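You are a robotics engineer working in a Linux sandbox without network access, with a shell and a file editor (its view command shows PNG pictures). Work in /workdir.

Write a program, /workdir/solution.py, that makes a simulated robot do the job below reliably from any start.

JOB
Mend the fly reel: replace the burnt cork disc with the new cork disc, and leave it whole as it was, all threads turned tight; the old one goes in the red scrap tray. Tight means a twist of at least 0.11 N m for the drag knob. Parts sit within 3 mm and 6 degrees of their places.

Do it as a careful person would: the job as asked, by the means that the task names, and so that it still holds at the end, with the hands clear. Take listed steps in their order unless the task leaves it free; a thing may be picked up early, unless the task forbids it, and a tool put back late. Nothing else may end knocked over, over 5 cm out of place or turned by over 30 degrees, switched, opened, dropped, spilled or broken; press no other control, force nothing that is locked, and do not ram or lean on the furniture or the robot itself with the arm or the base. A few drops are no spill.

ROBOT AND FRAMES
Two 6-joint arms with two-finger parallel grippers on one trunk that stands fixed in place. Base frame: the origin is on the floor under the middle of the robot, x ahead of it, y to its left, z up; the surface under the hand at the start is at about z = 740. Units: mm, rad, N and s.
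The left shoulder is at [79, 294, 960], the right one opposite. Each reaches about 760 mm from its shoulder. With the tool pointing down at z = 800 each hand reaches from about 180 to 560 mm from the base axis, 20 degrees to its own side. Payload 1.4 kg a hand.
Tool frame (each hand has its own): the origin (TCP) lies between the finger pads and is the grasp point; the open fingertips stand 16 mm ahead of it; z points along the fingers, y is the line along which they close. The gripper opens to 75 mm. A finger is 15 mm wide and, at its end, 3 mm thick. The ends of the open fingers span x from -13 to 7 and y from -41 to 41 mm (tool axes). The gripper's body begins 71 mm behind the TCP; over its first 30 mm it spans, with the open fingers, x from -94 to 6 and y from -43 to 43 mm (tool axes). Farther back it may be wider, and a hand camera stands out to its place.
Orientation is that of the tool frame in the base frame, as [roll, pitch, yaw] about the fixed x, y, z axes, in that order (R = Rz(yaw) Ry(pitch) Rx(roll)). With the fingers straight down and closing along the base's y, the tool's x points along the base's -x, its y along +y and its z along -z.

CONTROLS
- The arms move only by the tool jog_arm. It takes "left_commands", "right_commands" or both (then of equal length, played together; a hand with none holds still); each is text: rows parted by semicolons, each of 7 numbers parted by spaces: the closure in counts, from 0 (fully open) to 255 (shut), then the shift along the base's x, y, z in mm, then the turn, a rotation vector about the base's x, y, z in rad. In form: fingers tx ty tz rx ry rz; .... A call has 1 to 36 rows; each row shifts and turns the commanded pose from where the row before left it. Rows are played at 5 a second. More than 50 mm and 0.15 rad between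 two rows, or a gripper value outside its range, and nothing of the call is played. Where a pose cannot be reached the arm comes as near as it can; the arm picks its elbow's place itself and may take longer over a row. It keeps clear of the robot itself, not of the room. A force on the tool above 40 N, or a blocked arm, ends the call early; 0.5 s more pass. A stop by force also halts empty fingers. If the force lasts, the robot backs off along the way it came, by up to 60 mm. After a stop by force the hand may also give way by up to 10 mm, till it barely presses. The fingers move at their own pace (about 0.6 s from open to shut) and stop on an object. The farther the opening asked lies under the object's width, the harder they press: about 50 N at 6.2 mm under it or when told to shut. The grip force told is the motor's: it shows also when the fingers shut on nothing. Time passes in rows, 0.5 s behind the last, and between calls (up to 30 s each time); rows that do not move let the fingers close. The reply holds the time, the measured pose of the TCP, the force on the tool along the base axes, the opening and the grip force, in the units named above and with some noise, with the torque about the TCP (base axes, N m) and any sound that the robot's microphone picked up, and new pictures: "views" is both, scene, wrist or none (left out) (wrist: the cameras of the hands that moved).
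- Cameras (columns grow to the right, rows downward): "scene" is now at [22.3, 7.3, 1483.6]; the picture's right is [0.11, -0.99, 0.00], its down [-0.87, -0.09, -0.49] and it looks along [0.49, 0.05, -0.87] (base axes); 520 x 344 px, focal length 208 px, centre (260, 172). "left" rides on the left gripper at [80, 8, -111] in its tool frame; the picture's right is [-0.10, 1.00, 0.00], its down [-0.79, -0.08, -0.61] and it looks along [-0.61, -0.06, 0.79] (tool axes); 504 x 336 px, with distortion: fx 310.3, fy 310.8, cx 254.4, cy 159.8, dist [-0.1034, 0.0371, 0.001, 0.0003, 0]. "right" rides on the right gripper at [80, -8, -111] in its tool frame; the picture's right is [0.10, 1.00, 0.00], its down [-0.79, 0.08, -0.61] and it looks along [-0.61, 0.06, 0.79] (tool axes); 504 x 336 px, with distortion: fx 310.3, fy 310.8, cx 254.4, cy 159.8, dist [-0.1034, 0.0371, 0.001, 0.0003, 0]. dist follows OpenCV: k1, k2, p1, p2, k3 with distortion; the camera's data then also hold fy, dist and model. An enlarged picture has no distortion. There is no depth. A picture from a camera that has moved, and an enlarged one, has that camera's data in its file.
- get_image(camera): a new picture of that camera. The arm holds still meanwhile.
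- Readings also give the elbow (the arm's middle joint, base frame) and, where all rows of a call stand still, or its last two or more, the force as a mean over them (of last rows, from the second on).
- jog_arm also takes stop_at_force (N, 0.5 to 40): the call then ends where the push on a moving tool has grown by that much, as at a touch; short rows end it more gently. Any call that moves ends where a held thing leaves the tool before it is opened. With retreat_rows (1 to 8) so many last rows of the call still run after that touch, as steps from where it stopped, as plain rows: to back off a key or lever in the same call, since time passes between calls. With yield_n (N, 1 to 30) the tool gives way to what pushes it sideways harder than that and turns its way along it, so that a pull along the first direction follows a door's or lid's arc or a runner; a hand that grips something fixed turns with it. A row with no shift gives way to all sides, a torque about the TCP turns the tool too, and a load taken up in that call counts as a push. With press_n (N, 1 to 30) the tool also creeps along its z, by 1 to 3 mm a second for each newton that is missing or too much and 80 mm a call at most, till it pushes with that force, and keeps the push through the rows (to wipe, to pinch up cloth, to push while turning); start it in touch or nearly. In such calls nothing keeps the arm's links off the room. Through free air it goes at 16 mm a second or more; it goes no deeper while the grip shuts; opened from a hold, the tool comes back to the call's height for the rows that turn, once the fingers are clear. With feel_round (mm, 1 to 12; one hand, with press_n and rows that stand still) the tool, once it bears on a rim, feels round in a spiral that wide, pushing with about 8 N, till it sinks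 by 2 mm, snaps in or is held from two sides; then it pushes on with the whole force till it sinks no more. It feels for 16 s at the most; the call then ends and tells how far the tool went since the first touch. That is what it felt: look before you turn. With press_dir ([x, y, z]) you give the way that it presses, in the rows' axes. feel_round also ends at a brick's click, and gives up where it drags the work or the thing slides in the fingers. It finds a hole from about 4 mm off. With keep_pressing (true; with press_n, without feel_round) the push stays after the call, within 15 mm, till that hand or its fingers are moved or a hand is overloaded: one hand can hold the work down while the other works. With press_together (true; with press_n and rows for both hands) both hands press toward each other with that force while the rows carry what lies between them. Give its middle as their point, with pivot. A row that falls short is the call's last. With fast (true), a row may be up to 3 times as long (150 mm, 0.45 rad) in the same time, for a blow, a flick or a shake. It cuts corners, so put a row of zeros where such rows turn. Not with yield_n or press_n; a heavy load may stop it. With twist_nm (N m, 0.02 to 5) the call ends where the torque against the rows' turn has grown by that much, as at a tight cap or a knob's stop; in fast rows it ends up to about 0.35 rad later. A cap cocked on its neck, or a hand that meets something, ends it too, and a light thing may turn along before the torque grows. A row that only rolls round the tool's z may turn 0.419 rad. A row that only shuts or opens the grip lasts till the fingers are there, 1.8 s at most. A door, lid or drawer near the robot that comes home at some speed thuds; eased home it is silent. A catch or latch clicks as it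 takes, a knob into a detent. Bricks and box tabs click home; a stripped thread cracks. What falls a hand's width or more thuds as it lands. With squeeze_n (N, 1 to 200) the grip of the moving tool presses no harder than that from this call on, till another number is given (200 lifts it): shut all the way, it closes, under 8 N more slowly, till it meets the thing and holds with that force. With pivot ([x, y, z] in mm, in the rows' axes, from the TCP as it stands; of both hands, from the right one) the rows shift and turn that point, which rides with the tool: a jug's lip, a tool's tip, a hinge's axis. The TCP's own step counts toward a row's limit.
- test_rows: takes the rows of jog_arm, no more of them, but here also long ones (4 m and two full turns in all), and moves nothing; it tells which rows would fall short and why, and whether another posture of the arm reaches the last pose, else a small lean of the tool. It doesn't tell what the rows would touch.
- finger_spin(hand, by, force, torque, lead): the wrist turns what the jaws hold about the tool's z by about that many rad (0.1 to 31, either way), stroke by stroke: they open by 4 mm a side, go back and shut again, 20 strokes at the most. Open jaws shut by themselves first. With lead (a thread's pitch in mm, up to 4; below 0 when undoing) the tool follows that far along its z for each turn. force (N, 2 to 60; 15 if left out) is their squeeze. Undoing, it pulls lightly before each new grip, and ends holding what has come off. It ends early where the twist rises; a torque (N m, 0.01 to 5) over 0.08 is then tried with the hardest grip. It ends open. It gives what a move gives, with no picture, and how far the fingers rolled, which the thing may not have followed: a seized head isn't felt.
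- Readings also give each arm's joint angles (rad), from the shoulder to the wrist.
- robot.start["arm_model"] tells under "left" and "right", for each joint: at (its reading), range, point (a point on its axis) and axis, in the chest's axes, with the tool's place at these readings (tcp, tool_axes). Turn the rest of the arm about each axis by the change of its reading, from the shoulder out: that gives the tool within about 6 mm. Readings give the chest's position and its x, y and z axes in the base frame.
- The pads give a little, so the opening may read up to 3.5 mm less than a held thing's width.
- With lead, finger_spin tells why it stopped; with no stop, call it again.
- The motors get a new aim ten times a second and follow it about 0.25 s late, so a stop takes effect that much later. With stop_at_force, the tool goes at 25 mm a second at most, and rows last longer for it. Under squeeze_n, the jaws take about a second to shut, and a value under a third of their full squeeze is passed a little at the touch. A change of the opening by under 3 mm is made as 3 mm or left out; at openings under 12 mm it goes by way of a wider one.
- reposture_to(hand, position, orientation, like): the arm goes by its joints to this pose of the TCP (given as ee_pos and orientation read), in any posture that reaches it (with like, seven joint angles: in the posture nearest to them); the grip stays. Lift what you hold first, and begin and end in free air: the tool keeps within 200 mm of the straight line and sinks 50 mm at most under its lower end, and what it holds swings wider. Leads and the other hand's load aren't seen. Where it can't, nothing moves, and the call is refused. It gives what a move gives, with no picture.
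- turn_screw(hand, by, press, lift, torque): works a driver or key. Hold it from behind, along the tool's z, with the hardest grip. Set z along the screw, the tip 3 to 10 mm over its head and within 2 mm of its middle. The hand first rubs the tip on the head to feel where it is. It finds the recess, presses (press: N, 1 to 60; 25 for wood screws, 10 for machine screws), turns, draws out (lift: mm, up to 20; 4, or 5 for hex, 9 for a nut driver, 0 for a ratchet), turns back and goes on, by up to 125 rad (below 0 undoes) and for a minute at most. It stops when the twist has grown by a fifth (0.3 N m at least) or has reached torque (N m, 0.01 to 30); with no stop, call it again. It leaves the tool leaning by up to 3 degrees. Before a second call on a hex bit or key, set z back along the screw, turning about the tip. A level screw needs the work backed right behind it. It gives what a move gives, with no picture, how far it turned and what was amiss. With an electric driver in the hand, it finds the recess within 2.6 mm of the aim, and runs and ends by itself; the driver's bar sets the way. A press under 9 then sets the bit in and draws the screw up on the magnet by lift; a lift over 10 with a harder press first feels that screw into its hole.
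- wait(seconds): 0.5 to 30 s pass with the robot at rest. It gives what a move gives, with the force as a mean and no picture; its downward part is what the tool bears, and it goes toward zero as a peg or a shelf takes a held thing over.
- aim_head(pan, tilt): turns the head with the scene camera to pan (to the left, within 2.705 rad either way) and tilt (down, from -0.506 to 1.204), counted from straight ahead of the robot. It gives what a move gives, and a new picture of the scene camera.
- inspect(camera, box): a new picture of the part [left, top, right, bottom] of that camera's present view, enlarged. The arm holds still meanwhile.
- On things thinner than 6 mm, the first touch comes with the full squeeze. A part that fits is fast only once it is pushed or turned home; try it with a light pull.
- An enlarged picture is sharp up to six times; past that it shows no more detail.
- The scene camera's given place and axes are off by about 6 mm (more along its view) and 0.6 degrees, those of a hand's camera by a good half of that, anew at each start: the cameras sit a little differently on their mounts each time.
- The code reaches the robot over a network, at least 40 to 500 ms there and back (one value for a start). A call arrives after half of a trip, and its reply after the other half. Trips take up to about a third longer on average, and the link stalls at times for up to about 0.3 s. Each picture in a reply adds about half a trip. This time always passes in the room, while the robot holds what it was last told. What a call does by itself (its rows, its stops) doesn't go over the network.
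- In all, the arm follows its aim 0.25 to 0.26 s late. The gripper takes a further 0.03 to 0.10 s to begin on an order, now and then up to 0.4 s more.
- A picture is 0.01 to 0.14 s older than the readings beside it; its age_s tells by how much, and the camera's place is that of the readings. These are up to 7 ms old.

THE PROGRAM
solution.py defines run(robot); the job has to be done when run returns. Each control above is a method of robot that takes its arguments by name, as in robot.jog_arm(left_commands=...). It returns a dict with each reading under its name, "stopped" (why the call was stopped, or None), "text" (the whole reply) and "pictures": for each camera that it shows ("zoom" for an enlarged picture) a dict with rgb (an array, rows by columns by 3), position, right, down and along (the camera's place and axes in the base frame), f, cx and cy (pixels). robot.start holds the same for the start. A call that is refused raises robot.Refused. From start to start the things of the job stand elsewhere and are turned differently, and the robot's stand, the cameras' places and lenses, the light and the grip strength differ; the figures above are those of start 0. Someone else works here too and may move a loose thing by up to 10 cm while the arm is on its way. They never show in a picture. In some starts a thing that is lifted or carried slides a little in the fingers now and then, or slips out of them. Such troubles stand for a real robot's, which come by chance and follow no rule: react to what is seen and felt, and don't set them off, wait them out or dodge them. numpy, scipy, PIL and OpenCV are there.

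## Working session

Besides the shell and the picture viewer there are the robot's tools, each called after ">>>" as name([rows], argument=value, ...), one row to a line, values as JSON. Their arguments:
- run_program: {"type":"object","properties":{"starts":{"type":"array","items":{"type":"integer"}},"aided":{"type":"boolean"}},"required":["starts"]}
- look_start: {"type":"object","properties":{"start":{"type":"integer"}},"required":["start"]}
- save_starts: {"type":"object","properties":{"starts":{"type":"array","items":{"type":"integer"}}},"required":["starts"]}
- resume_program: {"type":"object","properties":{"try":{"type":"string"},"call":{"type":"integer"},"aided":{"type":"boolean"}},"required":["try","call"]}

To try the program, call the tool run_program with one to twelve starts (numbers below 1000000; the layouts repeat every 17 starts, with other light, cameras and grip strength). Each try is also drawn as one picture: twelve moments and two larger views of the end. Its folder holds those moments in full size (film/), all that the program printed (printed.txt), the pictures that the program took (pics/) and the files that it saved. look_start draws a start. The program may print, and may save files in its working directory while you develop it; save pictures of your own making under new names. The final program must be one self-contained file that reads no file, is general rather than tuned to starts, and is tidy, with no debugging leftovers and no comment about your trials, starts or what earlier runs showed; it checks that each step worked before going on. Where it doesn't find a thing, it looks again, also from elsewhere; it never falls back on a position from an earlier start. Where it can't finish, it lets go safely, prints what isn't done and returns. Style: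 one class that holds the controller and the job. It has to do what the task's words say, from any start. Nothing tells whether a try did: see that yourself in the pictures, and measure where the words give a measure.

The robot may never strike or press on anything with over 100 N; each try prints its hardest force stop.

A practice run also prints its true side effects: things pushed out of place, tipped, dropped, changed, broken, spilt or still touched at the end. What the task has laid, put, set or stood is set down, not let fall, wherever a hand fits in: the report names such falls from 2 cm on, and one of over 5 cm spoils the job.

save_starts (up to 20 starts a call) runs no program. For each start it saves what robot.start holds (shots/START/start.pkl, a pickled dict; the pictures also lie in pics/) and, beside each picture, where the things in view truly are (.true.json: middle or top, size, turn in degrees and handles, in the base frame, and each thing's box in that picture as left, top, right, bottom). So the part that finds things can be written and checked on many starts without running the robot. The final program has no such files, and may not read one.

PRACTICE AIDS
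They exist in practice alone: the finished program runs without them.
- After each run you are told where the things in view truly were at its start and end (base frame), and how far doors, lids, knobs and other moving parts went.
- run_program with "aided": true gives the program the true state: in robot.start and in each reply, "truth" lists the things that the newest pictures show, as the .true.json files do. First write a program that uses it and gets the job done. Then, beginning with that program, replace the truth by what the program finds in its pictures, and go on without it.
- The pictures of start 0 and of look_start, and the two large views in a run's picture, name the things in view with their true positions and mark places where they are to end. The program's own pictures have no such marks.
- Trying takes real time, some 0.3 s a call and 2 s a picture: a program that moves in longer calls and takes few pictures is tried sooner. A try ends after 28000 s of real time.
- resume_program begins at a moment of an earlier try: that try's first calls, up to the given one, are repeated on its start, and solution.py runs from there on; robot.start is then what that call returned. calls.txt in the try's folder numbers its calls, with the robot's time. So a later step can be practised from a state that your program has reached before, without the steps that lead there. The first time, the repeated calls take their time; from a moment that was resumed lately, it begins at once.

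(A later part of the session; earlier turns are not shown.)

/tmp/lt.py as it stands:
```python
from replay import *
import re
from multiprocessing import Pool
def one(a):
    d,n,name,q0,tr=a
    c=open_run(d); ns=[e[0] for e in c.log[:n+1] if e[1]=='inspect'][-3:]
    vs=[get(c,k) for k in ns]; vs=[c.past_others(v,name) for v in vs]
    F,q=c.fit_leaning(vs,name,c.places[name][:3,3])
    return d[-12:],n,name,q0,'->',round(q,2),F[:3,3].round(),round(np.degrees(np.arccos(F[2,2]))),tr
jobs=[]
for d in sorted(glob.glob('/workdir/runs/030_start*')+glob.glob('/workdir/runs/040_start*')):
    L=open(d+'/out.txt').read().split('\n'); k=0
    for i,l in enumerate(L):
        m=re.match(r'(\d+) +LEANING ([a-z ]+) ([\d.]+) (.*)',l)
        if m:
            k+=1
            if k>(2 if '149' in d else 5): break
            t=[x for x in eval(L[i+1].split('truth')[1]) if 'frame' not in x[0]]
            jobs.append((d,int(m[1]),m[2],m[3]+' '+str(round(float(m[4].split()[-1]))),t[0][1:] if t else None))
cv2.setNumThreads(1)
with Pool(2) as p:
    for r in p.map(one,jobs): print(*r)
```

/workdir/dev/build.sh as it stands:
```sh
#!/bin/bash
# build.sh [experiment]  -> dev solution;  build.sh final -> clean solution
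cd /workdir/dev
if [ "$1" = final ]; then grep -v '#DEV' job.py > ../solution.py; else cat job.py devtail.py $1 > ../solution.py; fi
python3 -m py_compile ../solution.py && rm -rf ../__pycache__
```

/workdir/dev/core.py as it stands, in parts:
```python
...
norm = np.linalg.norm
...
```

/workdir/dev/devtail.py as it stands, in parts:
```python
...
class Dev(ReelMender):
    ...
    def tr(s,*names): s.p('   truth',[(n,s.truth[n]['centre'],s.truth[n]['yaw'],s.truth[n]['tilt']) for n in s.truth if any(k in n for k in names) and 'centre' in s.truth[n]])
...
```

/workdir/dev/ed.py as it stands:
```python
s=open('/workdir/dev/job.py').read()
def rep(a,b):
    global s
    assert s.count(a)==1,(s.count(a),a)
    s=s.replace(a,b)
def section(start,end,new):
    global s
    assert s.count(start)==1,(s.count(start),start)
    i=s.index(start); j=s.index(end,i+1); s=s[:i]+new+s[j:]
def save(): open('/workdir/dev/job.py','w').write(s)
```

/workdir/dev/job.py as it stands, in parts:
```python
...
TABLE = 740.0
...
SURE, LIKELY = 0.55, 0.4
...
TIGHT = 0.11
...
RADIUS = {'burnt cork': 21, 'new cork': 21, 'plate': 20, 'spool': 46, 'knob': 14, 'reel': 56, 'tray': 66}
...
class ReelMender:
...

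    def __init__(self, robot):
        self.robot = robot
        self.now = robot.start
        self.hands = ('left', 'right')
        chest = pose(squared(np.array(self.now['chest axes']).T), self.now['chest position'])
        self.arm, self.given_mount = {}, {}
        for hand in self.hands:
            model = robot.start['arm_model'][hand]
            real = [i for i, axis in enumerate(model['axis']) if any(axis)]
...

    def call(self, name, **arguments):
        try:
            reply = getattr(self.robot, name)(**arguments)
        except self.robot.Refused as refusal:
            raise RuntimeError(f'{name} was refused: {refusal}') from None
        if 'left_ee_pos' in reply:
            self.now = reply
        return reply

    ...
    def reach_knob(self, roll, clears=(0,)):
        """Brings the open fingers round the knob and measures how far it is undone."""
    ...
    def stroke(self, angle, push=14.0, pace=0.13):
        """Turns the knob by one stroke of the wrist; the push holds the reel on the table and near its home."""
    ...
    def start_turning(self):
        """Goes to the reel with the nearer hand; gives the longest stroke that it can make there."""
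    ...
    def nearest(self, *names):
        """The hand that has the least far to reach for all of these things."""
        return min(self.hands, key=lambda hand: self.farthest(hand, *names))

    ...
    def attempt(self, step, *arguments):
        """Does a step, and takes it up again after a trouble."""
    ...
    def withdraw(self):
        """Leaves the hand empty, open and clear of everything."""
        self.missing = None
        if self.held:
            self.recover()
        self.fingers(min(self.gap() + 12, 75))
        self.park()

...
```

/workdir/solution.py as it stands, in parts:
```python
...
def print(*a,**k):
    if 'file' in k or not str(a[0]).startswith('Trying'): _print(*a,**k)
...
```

```bash
cd /workdir/dev && export PYTHONPATH=.:$PYTHONPATH && sed -i "s/m\[3\]+' '+str(round(float(m\[4\].split()\[-1\])))/m[3]/" /tmp/lt.py && time python3 /tmp/lt.py
```

```text
030_start105 265 spool 0.7 -> 0.72 [379.  -9. 757.] 29 ([374.0, -26.0, 782.0], -49.0, 30)
030_start109 265 spool 0.58 -> 0.52 [418. -59. 764.] 31 ([428.0, -35.0, 787.0], -103.0, 31)
030_start112 270 spool 0.78 -> 0.76 [403. -53. 754.] 20 ([397.0, -44.0, 777.0], -106.0, 22)
030_start113 259 spool 0.75 -> 0.72 [381. -47. 757.] 32 ([378.0, -59.0, 781.0], -117.0, 29)
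030_start113 287 spool 0.78 -> 0.76 [390. -41. 756.] 30 ([388.0, -53.0, 782.0], -127.0, 29)
030_start113 315 spool 0.74 -> 0.76 [403. -28. 756.] 30 ([402.0, -41.0, 781.0], -132.0, 29)
030_start113 343 spool 0.74 -> 0.74 [412. -17. 757.] 31 ([411.0, -30.0, 782.0], -133.0, 29)
030_start116 261 spool 0.67 -> 0.7 [382. -50. 760.] 29 ([367.0, -31.0, 782.0], -52.0, 30)
030_start117 261 spool 0.65 -> 0.66 [ 333. -111.  763.] 18 ([331.0, -125.0, 786.0], -95.0, 30)
030_start117 346 burnt cork 0.62 -> 0.62 [ 366. -121.  757.] 49 ([366.0, -130.0, 762.0], -146.0, 134)
030_start118 284 spool 0.77 -> 0.76 [431.  78. 752.] 23 ([418.0, 68.0, 777.0], -82.0, 22)
030_start118 317 spool 0.74 -> 0.74 [436.  69. 753.] 22 ([423.0, 60.0, 777.0], -90.0, 22)
030_start118 347 spool 0.76 -> 0.77 [443.  61. 752.] 22 ([430.0, 51.0, 777.0], -96.0, 22)
030_start118 531 new cork 0.73 -> 0.58 [604. 204. 759.] 46 ([475.0, 113.0, 757.0], -147.0, 29)
030_start119 256 spool 0.76 -> 0.79 [372. -57. 757.] 26 ([357.0, -54.0, 779.0], -128.0, 25)
030_start119 285 spool 0.79 -> 0.79 [377. -53. 758.] 27 ([362.0, -50.0, 780.0], -126.0, 26)
030_start119 314 spool 0.75 -> 0.76 [381. -48. 758.] 27 ([367.0, -46.0, 780.0], -130.0, 26)
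040_start148 280 spool 0.68 -> 0.68 [ 419. -209.  737.] 1 ([417.0, -214.0, 762.0], -121.0, 0)
040_start149 298 spool 0.45 -> 0.49 [401. -66. 729.] 17 ([270.0, -87.0, 759.0], -45.0, 174)
040_start149 361 spool 0.45 -> 0.5 [401. -68. 729.] 8 ([270.0, -87.0, 759.0], -45.0, 174)
040_start150 271 spool 0.69 -> 0.7 [349. -78. 765.] 30 ([331.0, -83.0, 786.0], -41.0, 30)
040_start151 264 spool 0.66 -> 0.71 [ 382. -130.  757.] 28 ([383.0, -148.0, 782.0], -92.0, 30)
040_start151 350 burnt cork 0.67 -> 0.67 [ 364. -129.  755.] 49 ([363.0, -136.0, 763.0], -108.0, 50)
040_start151 458 new cork 0.61 -> 0.66 [341. -62. 746.] 17 ([346.0, -70.0, 756.0], -135.0, 23)
040_start152 324 spool 0.7 -> 0.68 [398.  60. 756.] 28 ([387.0, 59.0, 781.0], -86.0, 28)
040_start153 341 burnt cork 0.77 -> 0.77 [424. -60. 752.] 48 ([422.0, -60.0, 758.0], -134.0, 48)
040_start153 431 new cork 0.8 -> 0.82 [413.  15. 753.] 47 ([406.0, 19.0, 762.0], -78.0, 131)
040_start154 258 spool 0.61 -> 0.72 [371. 164. 757.] 30 ([381.0, 175.0, 781.0], -97.0, 29)
040_start155 290 spool 0.68 -> 0.68 [315.  -8. 767.] 42 ([296.0, -21.0, 787.0], -99.0, 42)
040_start155 349 plate 0.48 -> 0.48 [360.  25. 758.] 34 ([344.0, 26.0, 762.0], -73.0, 166)
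040_start155 415 plate 0.54 -> 0.53 [359.  25. 759.] 33 ([344.0, 26.0, 762.0], -73.0, 166)
040_start155 444 plate 0.56 -> 0.54 [367.   5. 763.] 49 ([344.0, 26.0, 762.0], -73.0, 166)
040_start155 474 plate 0.61 -> 0.56 [381.  -1. 751.] 53 ([344.0, 26.0, 762.0], -73.0, 166)
real	1m58.214s
user	3m34.531s
sys	0m1.511s
```

```bash
cd /workdir/dev && export PYTHONPATH=.:$PYTHONPATH && python3 - <<'E'
import ed
ed.rep('''        if quality < SURE - 0.05 or frame[2, 2] < 0.55:
''','''        lowest = frame[2, 3] - RADIUS[name] * norm(frame[:2, 2])
        if quality < SURE - 0.05 or frame[2, 2] < 0.55 or lowest < TABLE - 9 or frame[0, 3] > self.far:
''')
ed.save()
E
./build.sh final && cp job.py job_v10.py && cd .. && awk 'length>120{print NR": "length}' solution.py; grep -nE "DEV|truth|self\.(p|tr|show|seen)\(|open\(|pickle|print\(" solution.py; python3 -m pyflakes solution.py 2>&1 | head; wc -l solution.py; diff <(grep -v '#DEV' dev/job_v9.py) solution.py | grep -c '^[<>]'
```

```text
1469:                print(f'Trying again because {trouble}.')
1492:            print(f'Stopped because {trouble}. Not done: ' + '; '.join(step[0] for step in steps) + '.')
1496:            print(f'The hand is not clear because {trouble}.')
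python3.13: No module named pyflakes
1500 solution.py
309
```

>>> run_program(starts=[400,401,402,403,404,405,406,407,408,409,410,411])

```text
start 400: the program ran to its end; ended at 1407 s after 626 calls; force stops 0; side effects: none; picture: runs/041_start400/film.png
truly, at the start (base frame, mm): reel frame middle [321.0, 7.0, 769.0], turned -74.0 degrees; new cork disc middle [358.0, 289.0, 760.0], turned -79.0 degrees; reel spool middle [315.0, 6.0, 771.0], turned -74.0 degrees; drag knob middle [315.0, 6.0, 797.0], turned -74.0 degrees; red scrap tray top [413.0, -186.0, 744.0], turned 115.0 degrees; reel service board middle [427.0, 260.0, 750.0], turned -79.0 degrees; scrap tray middle [413.0, -186.0, 751.0], turned -65.0 degrees; leaflet middle [666.0, 14.0, 873.0], turned -88.0 degrees
truly, at the end (base frame, mm): reel frame middle [321.0, 11.0, 769.0], turned -86.0 degrees; new cork disc middle [315.0, 11.0, 756.0], turned -140.0 degrees; reel spool middle [315.0, 11.0, 771.0], turned -86.0 degrees; drag knob middle [315.0, 10.0, 797.0], turned -132.0 degrees; burnt cork disc middle [415.0, -188.0, 748.0], turned -106.0 degrees; red scrap tray top [413.0, -186.0, 744.0], turned 115.0 degrees; reel service board middle [427.0, 260.0, 750.0], turned -79.0 degrees; scrap tray middle [413.0, -186.0, 751.0], turned -65.0 degrees
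Trying again because the plate has slipped out of the fingers.

start 401: the program ran to its end; ended at 1397 s after 739 calls; force stops 0; side effects: none; picture: runs/041_start401/film.png
truly, at the start (base frame, mm): reel frame middle [459.0, -54.0, 769.0], turned -109.0 degrees; new cork disc middle [361.0, 289.0, 760.0], turned -99.0 degrees; reel spool middle [453.0, -52.0, 771.0], turned -109.0 degrees; drag knob middle [453.0, -52.0, 797.0], turned -109.0 degrees; red scrap tray top [474.0, -254.0, 744.0], turned 117.0 degrees; scrap tray middle [474.0, -254.0, 751.0], turned -63.0 degrees; reel service board middle [416.0, 238.0, 750.0], turned -99.0 degrees; leaflet middle [661.0, -51.0, 873.0], turned -90.0 degrees
truly, at the end (base frame, mm): reel frame middle [452.0, -55.0, 769.0], turned -117.0 degrees; new cork disc middle [447.0, -53.0, 756.0], turned -122.0 degrees; reel spool middle [446.0, -53.0, 771.0], turned -115.0 degrees; drag knob middle [447.0, -53.0, 797.0], turned -171.0 degrees; burnt cork disc middle [475.0, -254.0, 748.0], turned -133.0 degrees; red scrap tray top [474.0, -250.0, 744.0], turned 117.0 degrees; reel service board middle [416.0, 238.0, 750.0], turned -99.0 degrees; scrap tray middle [474.0, -250.0, 751.0], turned -63.0 degrees

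start 402: the program ran to its end; ended at 1257 s after 642 calls; force stops 0; side effects: none; picture: runs/041_start402/film.png
truly, at the start (base frame, mm): reel frame middle [343.0, -14.0, 769.0], turned -116.0 degrees; new cork disc middle [355.0, 231.0, 760.0], turned -92.0 degrees; reel spool middle [338.0, -12.0, 771.0], turned -116.0 degrees; drag knob middle [338.0, -12.0, 797.0], turned -116.0 degrees; red scrap tray top [453.0, -364.0, 744.0], turned 59.0 degrees; reel service board middle [415.0, 187.0, 750.0], turned -92.0 degrees; scrap tray middle [453.0, -364.0, 751.0], turned -121.0 degrees; leaflet middle [671.0, -43.0, 873.0], turned -83.0 degrees
truly, at the end (base frame, mm): reel frame middle [340.0, -20.0, 769.0], turned -125.0 degrees; new cork disc middle [335.0, -17.0, 756.0], turned -140.0 degrees; reel spool middle [335.0, -17.0, 771.0], turned -125.0 degrees; drag knob middle [335.0, -17.0, 797.0], turned -151.0 degrees; burnt cork disc middle [454.0, -366.0, 748.0], turned -173.0 degrees; red scrap tray top [453.0, -364.0, 744.0], turned 59.0 degrees; scrap tray middle [453.0, -364.0, 751.0], turned -121.0 degrees; reel service board middle [415.0, 186.0, 750.0], turned -92.0 degrees

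start 403: the program ran to its end; ended at 1298 s after 661 calls; force stops 0; side effects: none; picture: runs/041_start403/film.png
truly, at the start (base frame, mm): reel frame middle [383.0, -69.0, 769.0], turned -96.0 degrees; new cork disc middle [370.0, 172.0, 760.0], turned -101.0 degrees; reel spool middle [377.0, -69.0, 771.0], turned -96.0 degrees; drag knob middle [377.0, -69.0, 797.0], turned -96.0 degrees; red scrap tray top [482.0, -337.0, 744.0], turned 99.0 degrees; scrap tray middle [482.0, -337.0, 751.0], turned -81.0 degrees; reel service board middle [423.0, 119.0, 750.0], turned -101.0 degrees; leaflet middle [718.0, -108.0, 873.0], turned -92.0 degrees
truly, at the end (base frame, mm): reel frame middle [374.0, -69.0, 769.0], turned -113.0 degrees; new cork disc middle [368.0, -67.0, 756.0], turned -146.0 degrees; reel spool middle [369.0, -67.0, 771.0], turned -113.0 degrees; drag knob middle [368.0, -67.0, 797.0], turned -138.0 degrees; burnt cork disc middle [482.0, -342.0, 748.0], turned -134.0 degrees; red scrap tray top [481.0, -341.0, 744.0], turned 99.0 degrees; scrap tray middle [481.0, -341.0, 751.0], turned -81.0 degrees
Trying again because the spool has slipped out of the fingers.

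start 404: the program ran to its end; ended at 1453 s after 641 calls; force stops 0; side effects: none; picture: runs/041_start404/film.png
truly, at the start (base frame, mm): reel frame middle [417.0, -59.0, 769.0], turned -101.0 degrees; new cork disc middle [408.0, 263.0, 760.0], turned -90.0 degrees; reel spool middle [412.0, -58.0, 771.0], turned -101.0 degrees; drag knob middle [412.0, -58.0, 797.0], turned -101.0 degrees; red scrap tray top [506.0, -217.0, 744.0], turned 110.0 degrees; scrap tray middle [506.0, -217.0, 751.0], turned -70.0 degrees; reel service board middle [470.0, 220.0, 750.0], turned -90.0 degrees; leaflet middle [707.0, -62.0, 873.0], turned -88.0 degrees
truly, at the end (base frame, mm): reel frame middle [411.0, -60.0, 769.0], turned -124.0 degrees; new cork disc middle [405.0, -57.0, 756.0], turned -155.0 degrees; reel spool middle [406.0, -57.0, 771.0], turned -125.0 degrees; drag knob middle [406.0, -57.0, 797.0], turned -164.0 degrees; burnt cork disc middle [504.0, -220.0, 748.0], turned -124.0 degrees; red scrap tray top [506.0, -217.0, 744.0], turned 110.0 degrees; reel service board middle [469.0, 220.0, 750.0], turned -90.0 degrees

start 405: the program ran to its end; ended at 1258 s after 627 calls; force stops 0; side effects: none; picture: runs/041_start405/film.png
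truly, at the start (base frame, mm): reel frame middle [353.0, -81.0, 769.0], turned -43.0 degrees; new cork disc middle [347.0, 258.0, 760.0], turned -76.0 degrees; reel spool middle [349.0, -86.0, 771.0], turned -43.0 degrees; drag knob middle [349.0, -86.0, 797.0], turned -43.0 degrees; red scrap tray top [465.0, -281.0, 744.0], turned 88.0 degrees; reel service board middle [418.0, 232.0, 750.0], turned -76.0 degrees; scrap tray middle [465.0, -281.0, 751.0], turned -92.0 degrees; leaflet middle [666.0, -29.0, 873.0], turned -96.0 degrees
truly, at the end (base frame, mm): reel frame middle [350.0, -88.0, 769.0], turned -56.0 degrees; new cork disc middle [344.0, -91.0, 756.0], turned -137.0 degrees; reel spool middle [345.0, -91.0, 771.0], turned -57.0 degrees; drag knob middle [345.0, -91.0, 797.0], turned -77.0 degrees; burnt cork disc middle [465.0, -277.0, 748.0], turned -73.0 degrees; red scrap tray top [465.0, -276.0, 744.0], turned 88.0 degrees; scrap tray middle [465.0, -276.0, 751.0], turned -92.0 degrees; reel service board middle [418.0, 233.0, 750.0], turned -76.0 degrees

start 406: the program ran to its end; ended at 1479 s after 672 calls; force stops 0; side effects: none; picture: runs/041_start406/film.png
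truly, at the start (base frame, mm): reel frame middle [347.0, -108.0, 769.0], turned -97.0 degrees; new cork disc middle [399.0, 263.0, 760.0], turned -90.0 degrees; reel spool middle [341.0, -108.0, 771.0], turned -97.0 degrees; drag knob middle [341.0, -108.0, 797.0], turned -97.0 degrees; red scrap tray top [495.0, -320.0, 744.0], turned 54.0 degrees; scrap tray middle [495.0, -320.0, 751.0], turned -126.0 degrees; reel service board middle [461.0, 221.0, 750.0], turned -90.0 degrees
truly, at the end (base frame, mm): reel frame middle [341.0, -114.0, 769.0], turned -113.0 degrees; new cork disc middle [336.0, -111.0, 756.0], turned -160.0 degrees; reel spool middle [336.0, -112.0, 771.0], turned -114.0 degrees; drag knob middle [336.0, -112.0, 797.0], turned -125.0 degrees; burnt cork disc middle [497.0, -321.0, 748.0], turned -132.0 degrees; red scrap tray top [496.0, -324.0, 744.0], turned 54.0 degrees; scrap tray middle [496.0, -324.0, 751.0], turned -126.0 degrees; reel service board middle [461.0, 221.0, 750.0], turned -90.0 degrees

start 407: the program ran to its end; ended at 1402 s after 715 calls; force stops 0; side effects: none; picture: runs/041_start407/film.png
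truly, at the start (base frame, mm): reel frame middle [480.0, 82.0, 769.0], turned -85.0 degrees; new cork disc middle [387.0, 427.0, 760.0], turned -106.0 degrees; reel spool middle [474.0, 82.0, 771.0], turned -85.0 degrees; drag knob middle [474.0, 82.0, 797.0], turned -85.0 degrees; red scrap tray top [509.0, -133.0, 744.0], turned 91.0 degrees; reel service board middle [435.0, 369.0, 750.0], turned -106.0 degrees; scrap tray middle [509.0, -133.0, 751.0], turned -89.0 degrees; leaflet middle [711.0, 45.0, 873.0], turned -89.0 degrees
truly, at the end (base frame, mm): reel frame middle [479.0, 87.0, 769.0], turned -104.0 degrees; new cork disc middle [473.0, 88.0, 756.0], turned -178.0 degrees; reel spool middle [473.0, 88.0, 771.0], turned -105.0 degrees; drag knob middle [473.0, 89.0, 797.0], turned -129.0 degrees; burnt cork disc middle [510.0, -133.0, 748.0], turned -101.0 degrees; red scrap tray top [508.0, -133.0, 744.0], turned 91.0 degrees; reel service board middle [435.0, 369.0, 750.0], turned -106.0 degrees

start 408: the program ran to its end; ended at 1298 s after 634 calls; force stops 0; side effects: none; picture: runs/041_start408/film.png
truly, at the start (base frame, mm): reel frame middle [383.0, 2.0, 769.0], turned -111.0 degrees; new cork disc middle [434.0, 373.0, 760.0], turned -114.0 degrees; reel spool middle [378.0, 4.0, 771.0], turned -111.0 degrees; drag knob middle [378.0, 4.0, 797.0], turned -111.0 degrees; red scrap tray top [499.0, -157.0, 744.0], turned 96.0 degrees; reel service board middle [474.0, 309.0, 750.0], turned -114.0 degrees; scrap tray middle [499.0, -157.0, 751.0], turned -84.0 degrees; leaflet middle [713.0, 116.0, 873.0], turned -90.0 degrees
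truly, at the end (base frame, mm): reel frame middle [379.0, -1.0, 769.0], turned -116.0 degrees; new cork disc middle [374.0, 1.0, 756.0], turned -174.0 degrees; reel spool middle [374.0, 1.0, 771.0], turned -114.0 degrees; drag knob middle [374.0, 1.0, 797.0], turned -152.0 degrees; burnt cork disc middle [500.0, -156.0, 748.0], turned -135.0 degrees; red scrap tray top [498.0, -157.0, 744.0], turned 96.0 degrees; reel service board middle [473.0, 309.0, 750.0], turned -114.0 degrees

start 409: the program ran to its end; ended at 1466 s after 680 calls; force stops 0; side effects: none; picture: runs/041_start409/film.png
truly, at the start (base frame, mm): reel frame middle [327.0, 176.0, 769.0], turned -128.0 degrees; new cork disc middle [363.0, 416.0, 760.0], turned -84.0 degrees; reel spool middle [323.0, 180.0, 771.0], turned -128.0 degrees; drag knob middle [323.0, 180.0, 797.0], turned -128.0 degrees; red scrap tray top [418.0, -146.0, 744.0], turned 107.0 degrees; reel service board middle [429.0, 381.0, 750.0], turned -84.0 degrees; scrap tray middle [418.0, -146.0, 751.0], turned -73.0 degrees; leaflet middle [667.0, 137.0, 873.0], turned -88.0 degrees
truly, at the end (base frame, mm): reel frame middle [324.0, 181.0, 769.0], turned -140.0 degrees; new cork disc middle [320.0, 186.0, 756.0], turned -143.0 degrees; reel spool middle [320.0, 186.0, 771.0], turned -140.0 degrees; drag knob middle [321.0, 186.0, 797.0], turned -155.0 degrees; burnt cork disc middle [415.0, -149.0, 748.0], turned -154.0 degrees; red scrap tray top [418.0, -146.0, 744.0], turned 107.0 degrees; reel service board middle [429.0, 382.0, 750.0], turned -84.0 degrees

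start 410: the program ran to its end; ended at 1390 s after 666 calls; force stops 0; side effects: none; picture: runs/041_start410/film.png
truly, at the start (base frame, mm): reel frame middle [319.0, 22.0, 769.0], turned -101.0 degrees; new cork disc middle [274.0, 244.0, 760.0], turned -59.0 degrees; reel spool middle [314.0, 23.0, 771.0], turned -101.0 degrees; drag knob middle [314.0, 23.0, 797.0], turned -101.0 degrees; red scrap tray top [405.0, -223.0, 744.0], turned 77.0 degrees; reel service board middle [349.0, 240.0, 750.0], turned -59.0 degrees; scrap tray middle [405.0, -223.0, 751.0], turned -103.0 degrees; leaflet middle [593.0, 2.0, 873.0], turned -89.0 degrees
truly, at the end (base frame, mm): reel frame middle [317.0, 24.0, 769.0], turned -112.0 degrees; reel spool middle [312.0, 26.0, 771.0], turned -110.0 degrees; drag knob middle [312.0, 26.0, 797.0], turned -161.0 degrees; burnt cork disc middle [406.0, -225.0, 748.0], turned -140.0 degrees; red scrap tray top [405.0, -223.0, 744.0], turned 77.0 degrees; reel service board middle [349.0, 240.0, 750.0], turned -59.0 degrees; scrap tray middle [405.0, -223.0, 751.0], turned -103.0 degrees

start 411: the program ran to its end; ended at 1517 s after 664 calls; force stops 0; side effects: none; picture: runs/041_start411/film.png
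truly, at the start (base frame, mm): reel frame middle [331.0, -1.0, 769.0], turned -62.0 degrees; new cork disc middle [348.0, 362.0, 760.0], turned -104.0 degrees; reel spool middle [325.0, -4.0, 771.0], turned -62.0 degrees; drag knob middle [325.0, -4.0, 797.0], turned -62.0 degrees; red scrap tray top [464.0, -193.0, 744.0], turned 116.0 degrees; scrap tray middle [464.0, -193.0, 751.0], turned -64.0 degrees; reel service board middle [398.0, 306.0, 750.0], turned -104.0 degrees; leaflet middle [670.0, 26.0, 873.0], turned -95.0 degrees
truly, at the end (base frame, mm): reel frame middle [323.0, -5.0, 769.0], turned -71.0 degrees; new cork disc middle [318.0, -7.0, 756.0], turned -175.0 degrees; reel spool middle [318.0, -7.0, 771.0], turned -72.0 degrees; drag knob middle [318.0, -7.0, 797.0], turned -96.0 degrees; burnt cork disc middle [463.0, -199.0, 748.0], turned -91.0 degrees; red scrap tray top [465.0, -197.0, 744.0], turned 116.0 degrees; reel service board middle [398.0, 307.0, 750.0], turned -104.0 degrees; scrap tray middle [465.0, -197.0, 751.0], turned -64.0 degrees
```

View /workdir/runs/041_start400/film.png

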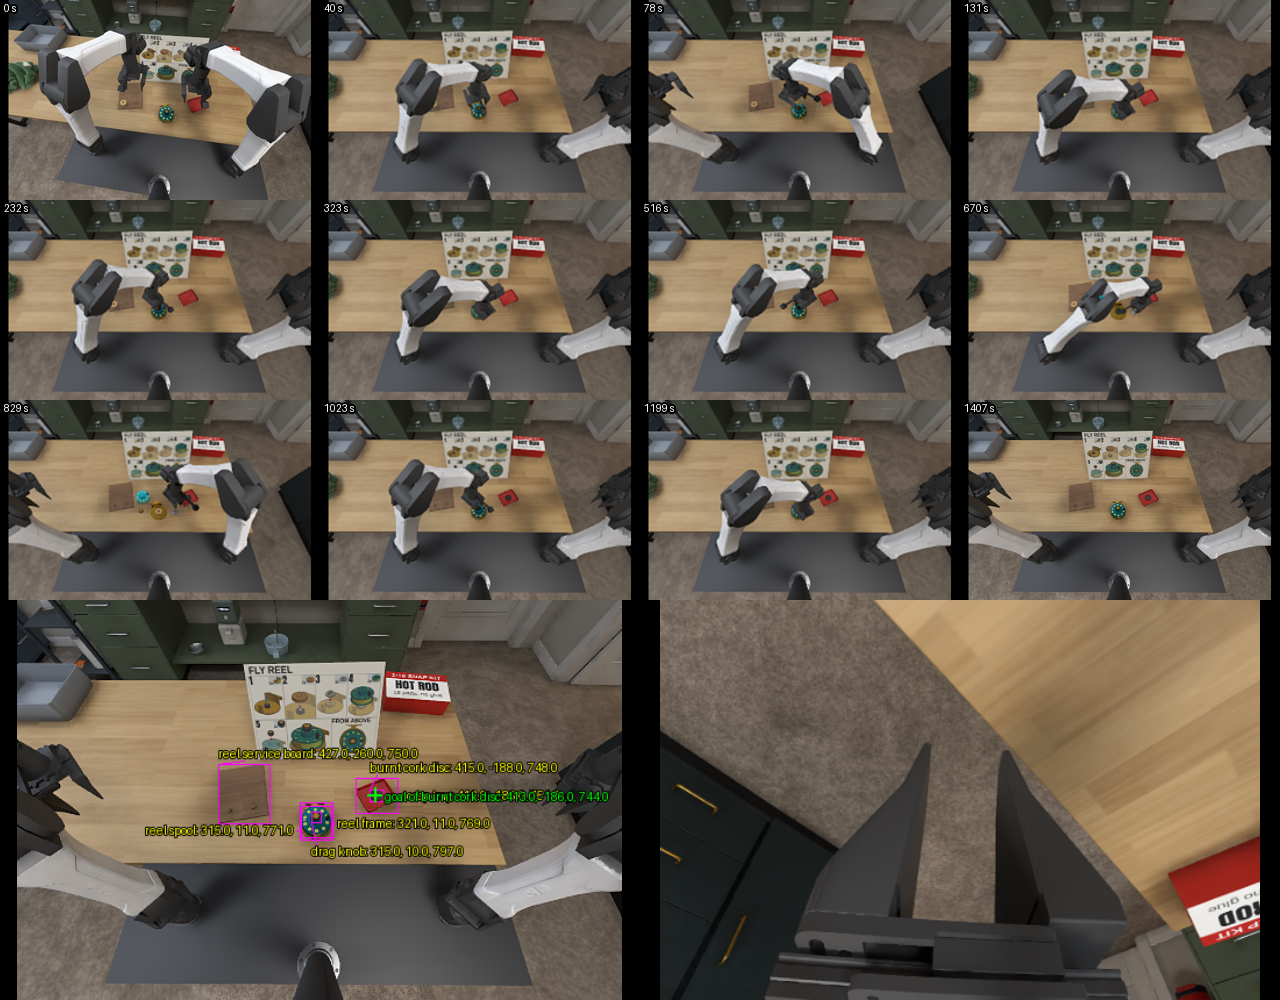

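```bash
cd /workdir && ls runs/041_start410 runs/041_start410/film; ls runs/041_start410/pics/*.png | wc -l; head -5 runs/041_start410/calls.txt | cut -c1-200; tail -3 runs/041_start410/calls.txt | cut -c1-200; cat mont.py
```

```text
runs/041_start410:
calls.txt
film
film.png
pics
printed.txt
solution.py

runs/041_start410/film:
00_0s.png
01_44s.png
02_77s.png
03_127s.png
04_227s.png
05_319s.png
06_504s.png
07_659s.png
08_813s.png
09_1004s.png
10_1182s.png
11_1390s.png
147
1 3.7 s jog_arm
2 7.8 s jog_arm
3 9.1 s aim_head
4 9.5 s inspect
5 11.8 s inspect
664 1382.9 s jog_arm
665 1384.9 s jog_arm
666 1389.8 s jog_arm
import sys
from PIL import Image, ImageDraw
def mont(files,out,cols=3,scale=1.0):
    ims=[Image.open(f).convert('RGB') for f in files]
    w=int(max(i.width for i in ims)*scale);h=int(max(i.height for i in ims)*scale)
    rows=(len(ims)+cols-1)//cols
    M=Image.new('RGB',(w*cols,h*rows))
    for k,(i,f) in enumerate(zip(ims,files)):
        i=i.resize((int(i.width*scale),int(i.height*scale)),Image.LANCZOS)
        ImageDraw.Draw(i).text((2,2),'/'.join(f.split('/')[-3:]).replace('pics/',''),fill=(255,0,255))
        M.paste(i,(w*(k%cols),h*(k//cols)))
    M.save(out)
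if __name__=='__main__':
    mont(sys.argv[4:],sys.argv[1],int(sys.argv[2]),float(sys.argv[3]))
```

```bash
cd /workdir && cat > dev/ends.py <<'E'
import sys,glob
from PIL import Image,ImageDraw
ds=sorted(sum((glob.glob(f'/workdir/runs/{r}_start*') for r in sys.argv[1:]),[]))
M=Image.new('RGB',(4*340,((len(ds)+3)//4)*170))
for k,d in enumerate(ds):
    im=Image.open(sorted(glob.glob(d+'/film/*.png'))[-1]).convert('RGB'); w,h=im.size
    im=im.crop((int(w*.26),int(h*.30),int(w*.72),int(h*.30+w*.23))).resize((340,170),Image.LANCZOS)
    ImageDraw.Draw(im).text((3,3),d[-3:],fill=(255,255,0)); M.paste(im,(340*(k%4),170*(k//4)))
M.save('/tmp/a.png')
E
python3 dev/ends.py 041
```

```text
(no output)
```

View /tmp/a.png

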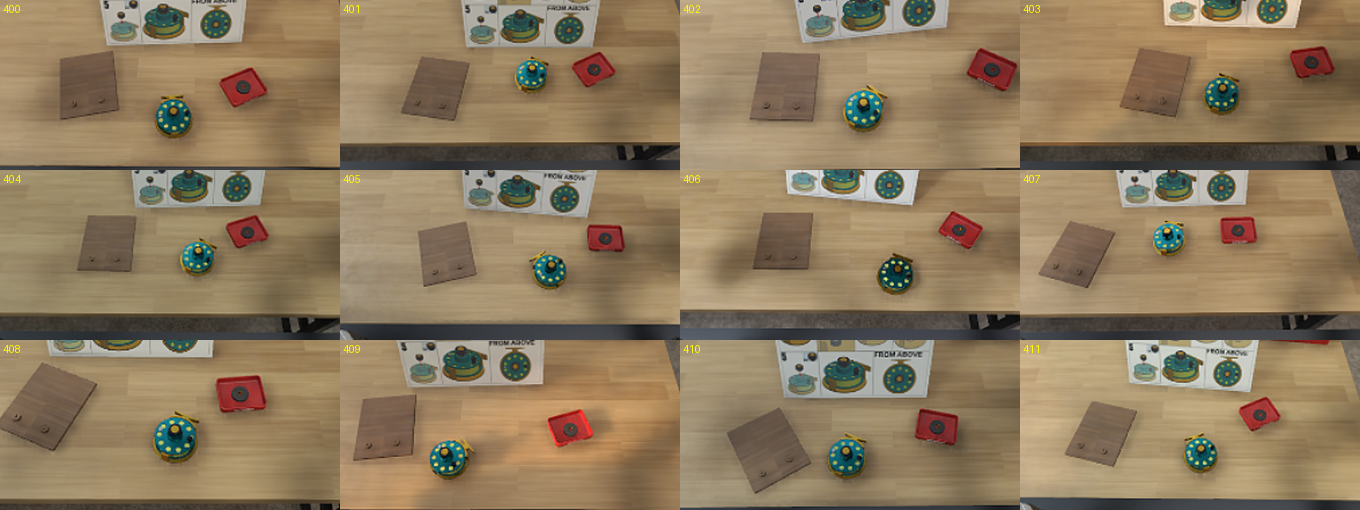

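```bash
cd /workdir/dev && cat > e20.py <<'E'
def experiment(d):
    """turns the whole reel clockwise by its knob, with hardly any push"""
    d.attempt(d.find_things); d.attempt(d.calibrate,d.nearest('reel'))
    d.start_turning(); d.reach_knob(0.4,(20,0)); d.stroke(-0.8,1.0,0.05); d.tr('frame','spool','knob'); d.withdraw()
E
./build.sh e20.py
```

```text
(no output)
```

>>> run_program(starts=[156], aided=true)

```text
start 156: the program ran to its end; ended at 95 s after 55 calls; force stops 0; side effects: none; picture: runs/042_start156/film.png
truly, at the start (base frame, mm): reel frame middle [331.0, -1.0, 769.0], turned -62.0 degrees; new cork disc middle [348.0, 362.0, 760.0], turned -104.0 degrees; reel spool middle [325.0, -4.0, 771.0], turned -62.0 degrees; drag knob middle [325.0, -4.0, 797.0], turned -62.0 degrees; red scrap tray top [464.0, -193.0, 744.0], turned 116.0 degrees; reel service board middle [398.0, 306.0, 750.0], turned -104.0 degrees; scrap tray middle [464.0, -193.0, 751.0], turned -64.0 degrees; leaflet middle [670.0, 26.0, 873.0], turned -95.0 degrees
truly, at the end (base frame, mm): reel frame middle [330.0, -5.0, 769.0], turned -101.0 degrees; new cork disc middle [348.0, 362.0, 760.0], turned -104.0 degrees; reel spool middle [324.0, -4.0, 771.0], turned -101.0 degrees; drag knob middle [324.0, -4.0, 797.0], turned -107.0 degrees; red scrap tray top [464.0, -193.0, 744.0], turned 116.0 degrees; reel service board middle [398.0, 306.0, 750.0], turned -104.0 degrees; scrap tray middle [464.0, -193.0, 751.0], turned -64.0 degrees
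```

```bash
cd /workdir/dev && export PYTHONPATH=.:$PYTHONPATH && python3 - <<'E'
import ed
ed.rep('''        things, posts = [] if name == self.missing else [name], []
''','''        things, posts = [], []
        if name != self.missing:
            things.append(name)
''')
ed.rep('''along and max(torques[-2:]) > 1.5 * TIGHT):
                return
''','''along and max(torques[-2:]) > 1.5 * TIGHT):
                print(f'The knob is tight: it has taken a twist of {max(torques[-2:]):.2f} N m.')
                return
''')
ed.save()
E
./build.sh final && cp job.py job_v11.py && cd .. && awk 'length>120{print NR": "length}' solution.py; python3 - <<'E'
import ast,re
s=open('/workdir/solution.py').read(); t=ast.parse(s)
print('classes',[n.name for n in t.body if isinstance(n,ast.ClassDef)])
names=[n.name for n in ast.walk(t) if isinstance(n,ast.FunctionDef)]
print('unused defs',[n for n in names if len(re.findall(r'\b'+n+r'\b',s))<2])
consts=[x.id for n in t.body if isinstance(n,ast.Assign) for g in n.targets for x in ast.walk(g) if isinstance(x,ast.Name)]
print('unused consts',[n for n in set(consts) if len(re.findall(r'\b'+n+r'\b',s))<2])
attrs=set(re.findall(r'self\.(\w+)',s)); init=set(re.findall(r'self\.(\w+)',s[s.index('def __init__'):s.index('def call')]))
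print('undefined attrs',attrs-init-set(names))
E
grep -n '#' solution.py | grep -v -- '----' | cut -c1-140; sed -n '/def roomy/,/def reach_knob/p' solution.py
```

```text
classes ['ReelMender']
unused defs ['run', '__init__']
unused consts []
undefined attrs set()
67:# The robot: the joints' stiffness (N m per rad), the outline of a finger and the corners of the hand (tool axes),
68:# the deck that the arms stand on, how near to a shoulder, how far from it and how high a hand works, the wrist's
69:# turns and longest stroke, and how far the fingers can lean back and forward with their ends at the table.
81:# Looking: the share of an outline that has to meet edges, the heights and head angles tried, and a map of the table.
88:# The things: the spindle's height, the length of its thread (1 mm a turn), the knob's least twist (N m) and the shapes.
110:# The tilts (degrees) at which the knob rests on a table, and those at which it may lean on something.
114:# seat: height of the underside on the reel; grip: height of the TCP over the underside; width: at the grip.
124:# What can stand in the way of the fingers, as upright posts (x, y, top, radius).
156:        self.lean = 0.0  # how far the fingers lean outward for the work in hand
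157:        self.held, self.hold = None, None  # the part in the fingers, and its pose in the tool's frame
158:        self.missing = None  # a part that has slipped away
159:        self.snags = []  # where the fingertips have been sent since the last good grip
160:        self.stack = ['burnt cork', 'plate', 'spool', 'knob']  # the parts on the spindle, from the bottom
161:        self.rise = 0.0  # how far the topmost of them stands over its seat
162:        self.places = {}  # the last known poses of the things
164:        self.home = None  # the reel's pose before the knob is turned
165:        self.room = None  # the free room round each place of the grid
166:        self.far = np.inf  # where the work area ends ahead; the leaflet beyond it shows pictures of the parts
    def roomy(self, tool):
        """Tells if the arm gets down to a leaning pose, with the hand's body clear of the reel and what lies beyond."""
        corners = carry(tool, HULL[HULL[:, 2] < -70])
        for corner in corners[corners[:, 2] < TABLE + SPINDLE + 8]:
            gaps = [norm(corner[:2] - self.lying(name)[:2, 3]) - RADIUS[name] for name in ('reel', 'spool')]
            if min(gaps) < 20 or not DECK_FRONT + 55 < corner[0] < self.far - 40 or corner[2] < TABLE + 27:
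                return False
        return all(self.posture(shifted(tool, UP * z), 0.5) is not None for z in (0, 80))

    def fallen_grip(self, name, frame):
        """The tool pose that takes a tilted part most squarely where there is room, and the lean that rights it."""
        point, posts, grips = carry(frame, UP * (PARTS[name]['grip'] - 12)), self.obstacles(name), []
        for roll, lean, outward in product(ROLLS, np.linspace(LEANS[0], 0.55, 15), (0, 0.15, 0.3)):
            tool = upright(point, self.bearing(point)) @ pose(turn([0, -outward, 0])) @ self.pinching(0, roll, lean)
            x, skew, z = -frame[:3, 2] @ tool[:3, :3]
            righting = np.arctan2(x, z)
            cost = 4 * abs(skew) + abs(righting) + 0.2 * lean + 0.1 * abs(roll) + 3 * outward
            grips.append((cost + 0.4 * self.crowding(name, tool, posts), tool, righting))
        for _, tool, righting in sorted(grips, key=lambda grip: grip[0]):
            if self.roomy(tool):
                return tool, righting
        raise RuntimeError(f'the {self.hand} hand does not reach the fallen {name}')

    def take_fallen(self, name, frame):
        """Lifts a tilted part."""
        tool, self.lean = self.fallen_grip(name, frame)
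        self.fingers(PARTS[name]['width'] + 13)
        self.snags.extend(self.fingertips(name, tool))
        for clear in (50, 20):
            self.settle(shifted(tool, UP * clear), 1.5)
        self.move(tool, 5)
        self.grip(name, PARTS[name]['squeeze'])
        self.held, self.hold = name, inv(tool) @ frame
        if name == 'knob':
            self.lean = np.clip(self.lean, *LEANS)
            self.hold = inv(self.pinching(UP * 13, 0, self.lean))
        self.lift(self.cruise() + RADIUS[name] * norm(frame[:2, 2]), 7)

    def lay_flat(self, name):
        """Takes up a fallen part that leans on something and sets it down flat; tells if there was such a part."""
        place, views = self.places[name][:3, 3], []
        for back, aside in ((40, 0), (60, 70), (60, -70)):
            self.travel(self.beside(place, 165, back, aside))
            views.append(self.enlarge(place, 110))
        frame, quality = self.fit_leaning(views, name, place)
        lowest = frame[2, 3] - RADIUS[name] * norm(frame[:2, 2])
        if quality < SURE - 0.05 or frame[2, 2] < 0.55 or lowest < TABLE - 9 or frame[0, 3] > self.far:
            return False
        self.take_fallen(name, frame)
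        self.missing = None
        self.lay(self.free_places(name, [self.hand])[0])
        return True

    def tumbled_pose(self):
        """The knob's pose, from three sides, at first from afar and then from close by; None if it is not there."""
        place = np.r_[self.places['knob'][:2, 3], TABLE + 25]
        for height, radius in ((170, 140), (100, 30)):
            self.use(min(self.hands, key=lambda hand: self.away(hand, place) - 40 * (hand == self.hand)))
            self.fingers(75)
            views = []
            for roll in (-1.2, 0, 1.2):
                self.travel(self.over(place - turn(UP * (self.bearing(place) + roll)) @ [70, 0, 0], height, roll))
                views.append(self.enlarge(place, radius + 20))
            frame, quality = self.fit_tumbled(views, place, radius)
            place = carry(frame, UP * 10)
        return frame if quality > LIKELY else None

    def tipping_place(self):
        """A free place for the knob and a heading, at which the fingers can lean all the way back and forward."""
        for place in self.free_places('knob', [self.hand])[:15000:50]:
            for heading in self.bearing(place) + np.array([0.7, -0.7, 1.2, -1.2]):
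                if all(self.roomy(self.pinching(place + UP * 12, heading, lean)) for lean in LEANS):
                    return place, heading
        raise RuntimeError('there is no room to turn the knob over')

    def stand_up(self):
        """Tips the fallen knob over, a quarter turn at a time, till it stands on the table; tells if it is there."""
        for _ in range(TRIES):
            frame = self.tumbled_pose()
            if frame is None:
                return False
            self.places['knob'] = upright(np.r_[frame[:2, 3], TABLE])
            if frame[2, 2] > 0.98 and frame[2, 3] < TABLE + 5:
                return True
            place, heading = self.tipping_place()
            self.take_fallen('knob', frame)
            self.lay(place, heading)
        raise RuntimeError('the knob does not stand up')

    # ---- the knob

    def reach_knob(self, roll, clears=(0,)):
```

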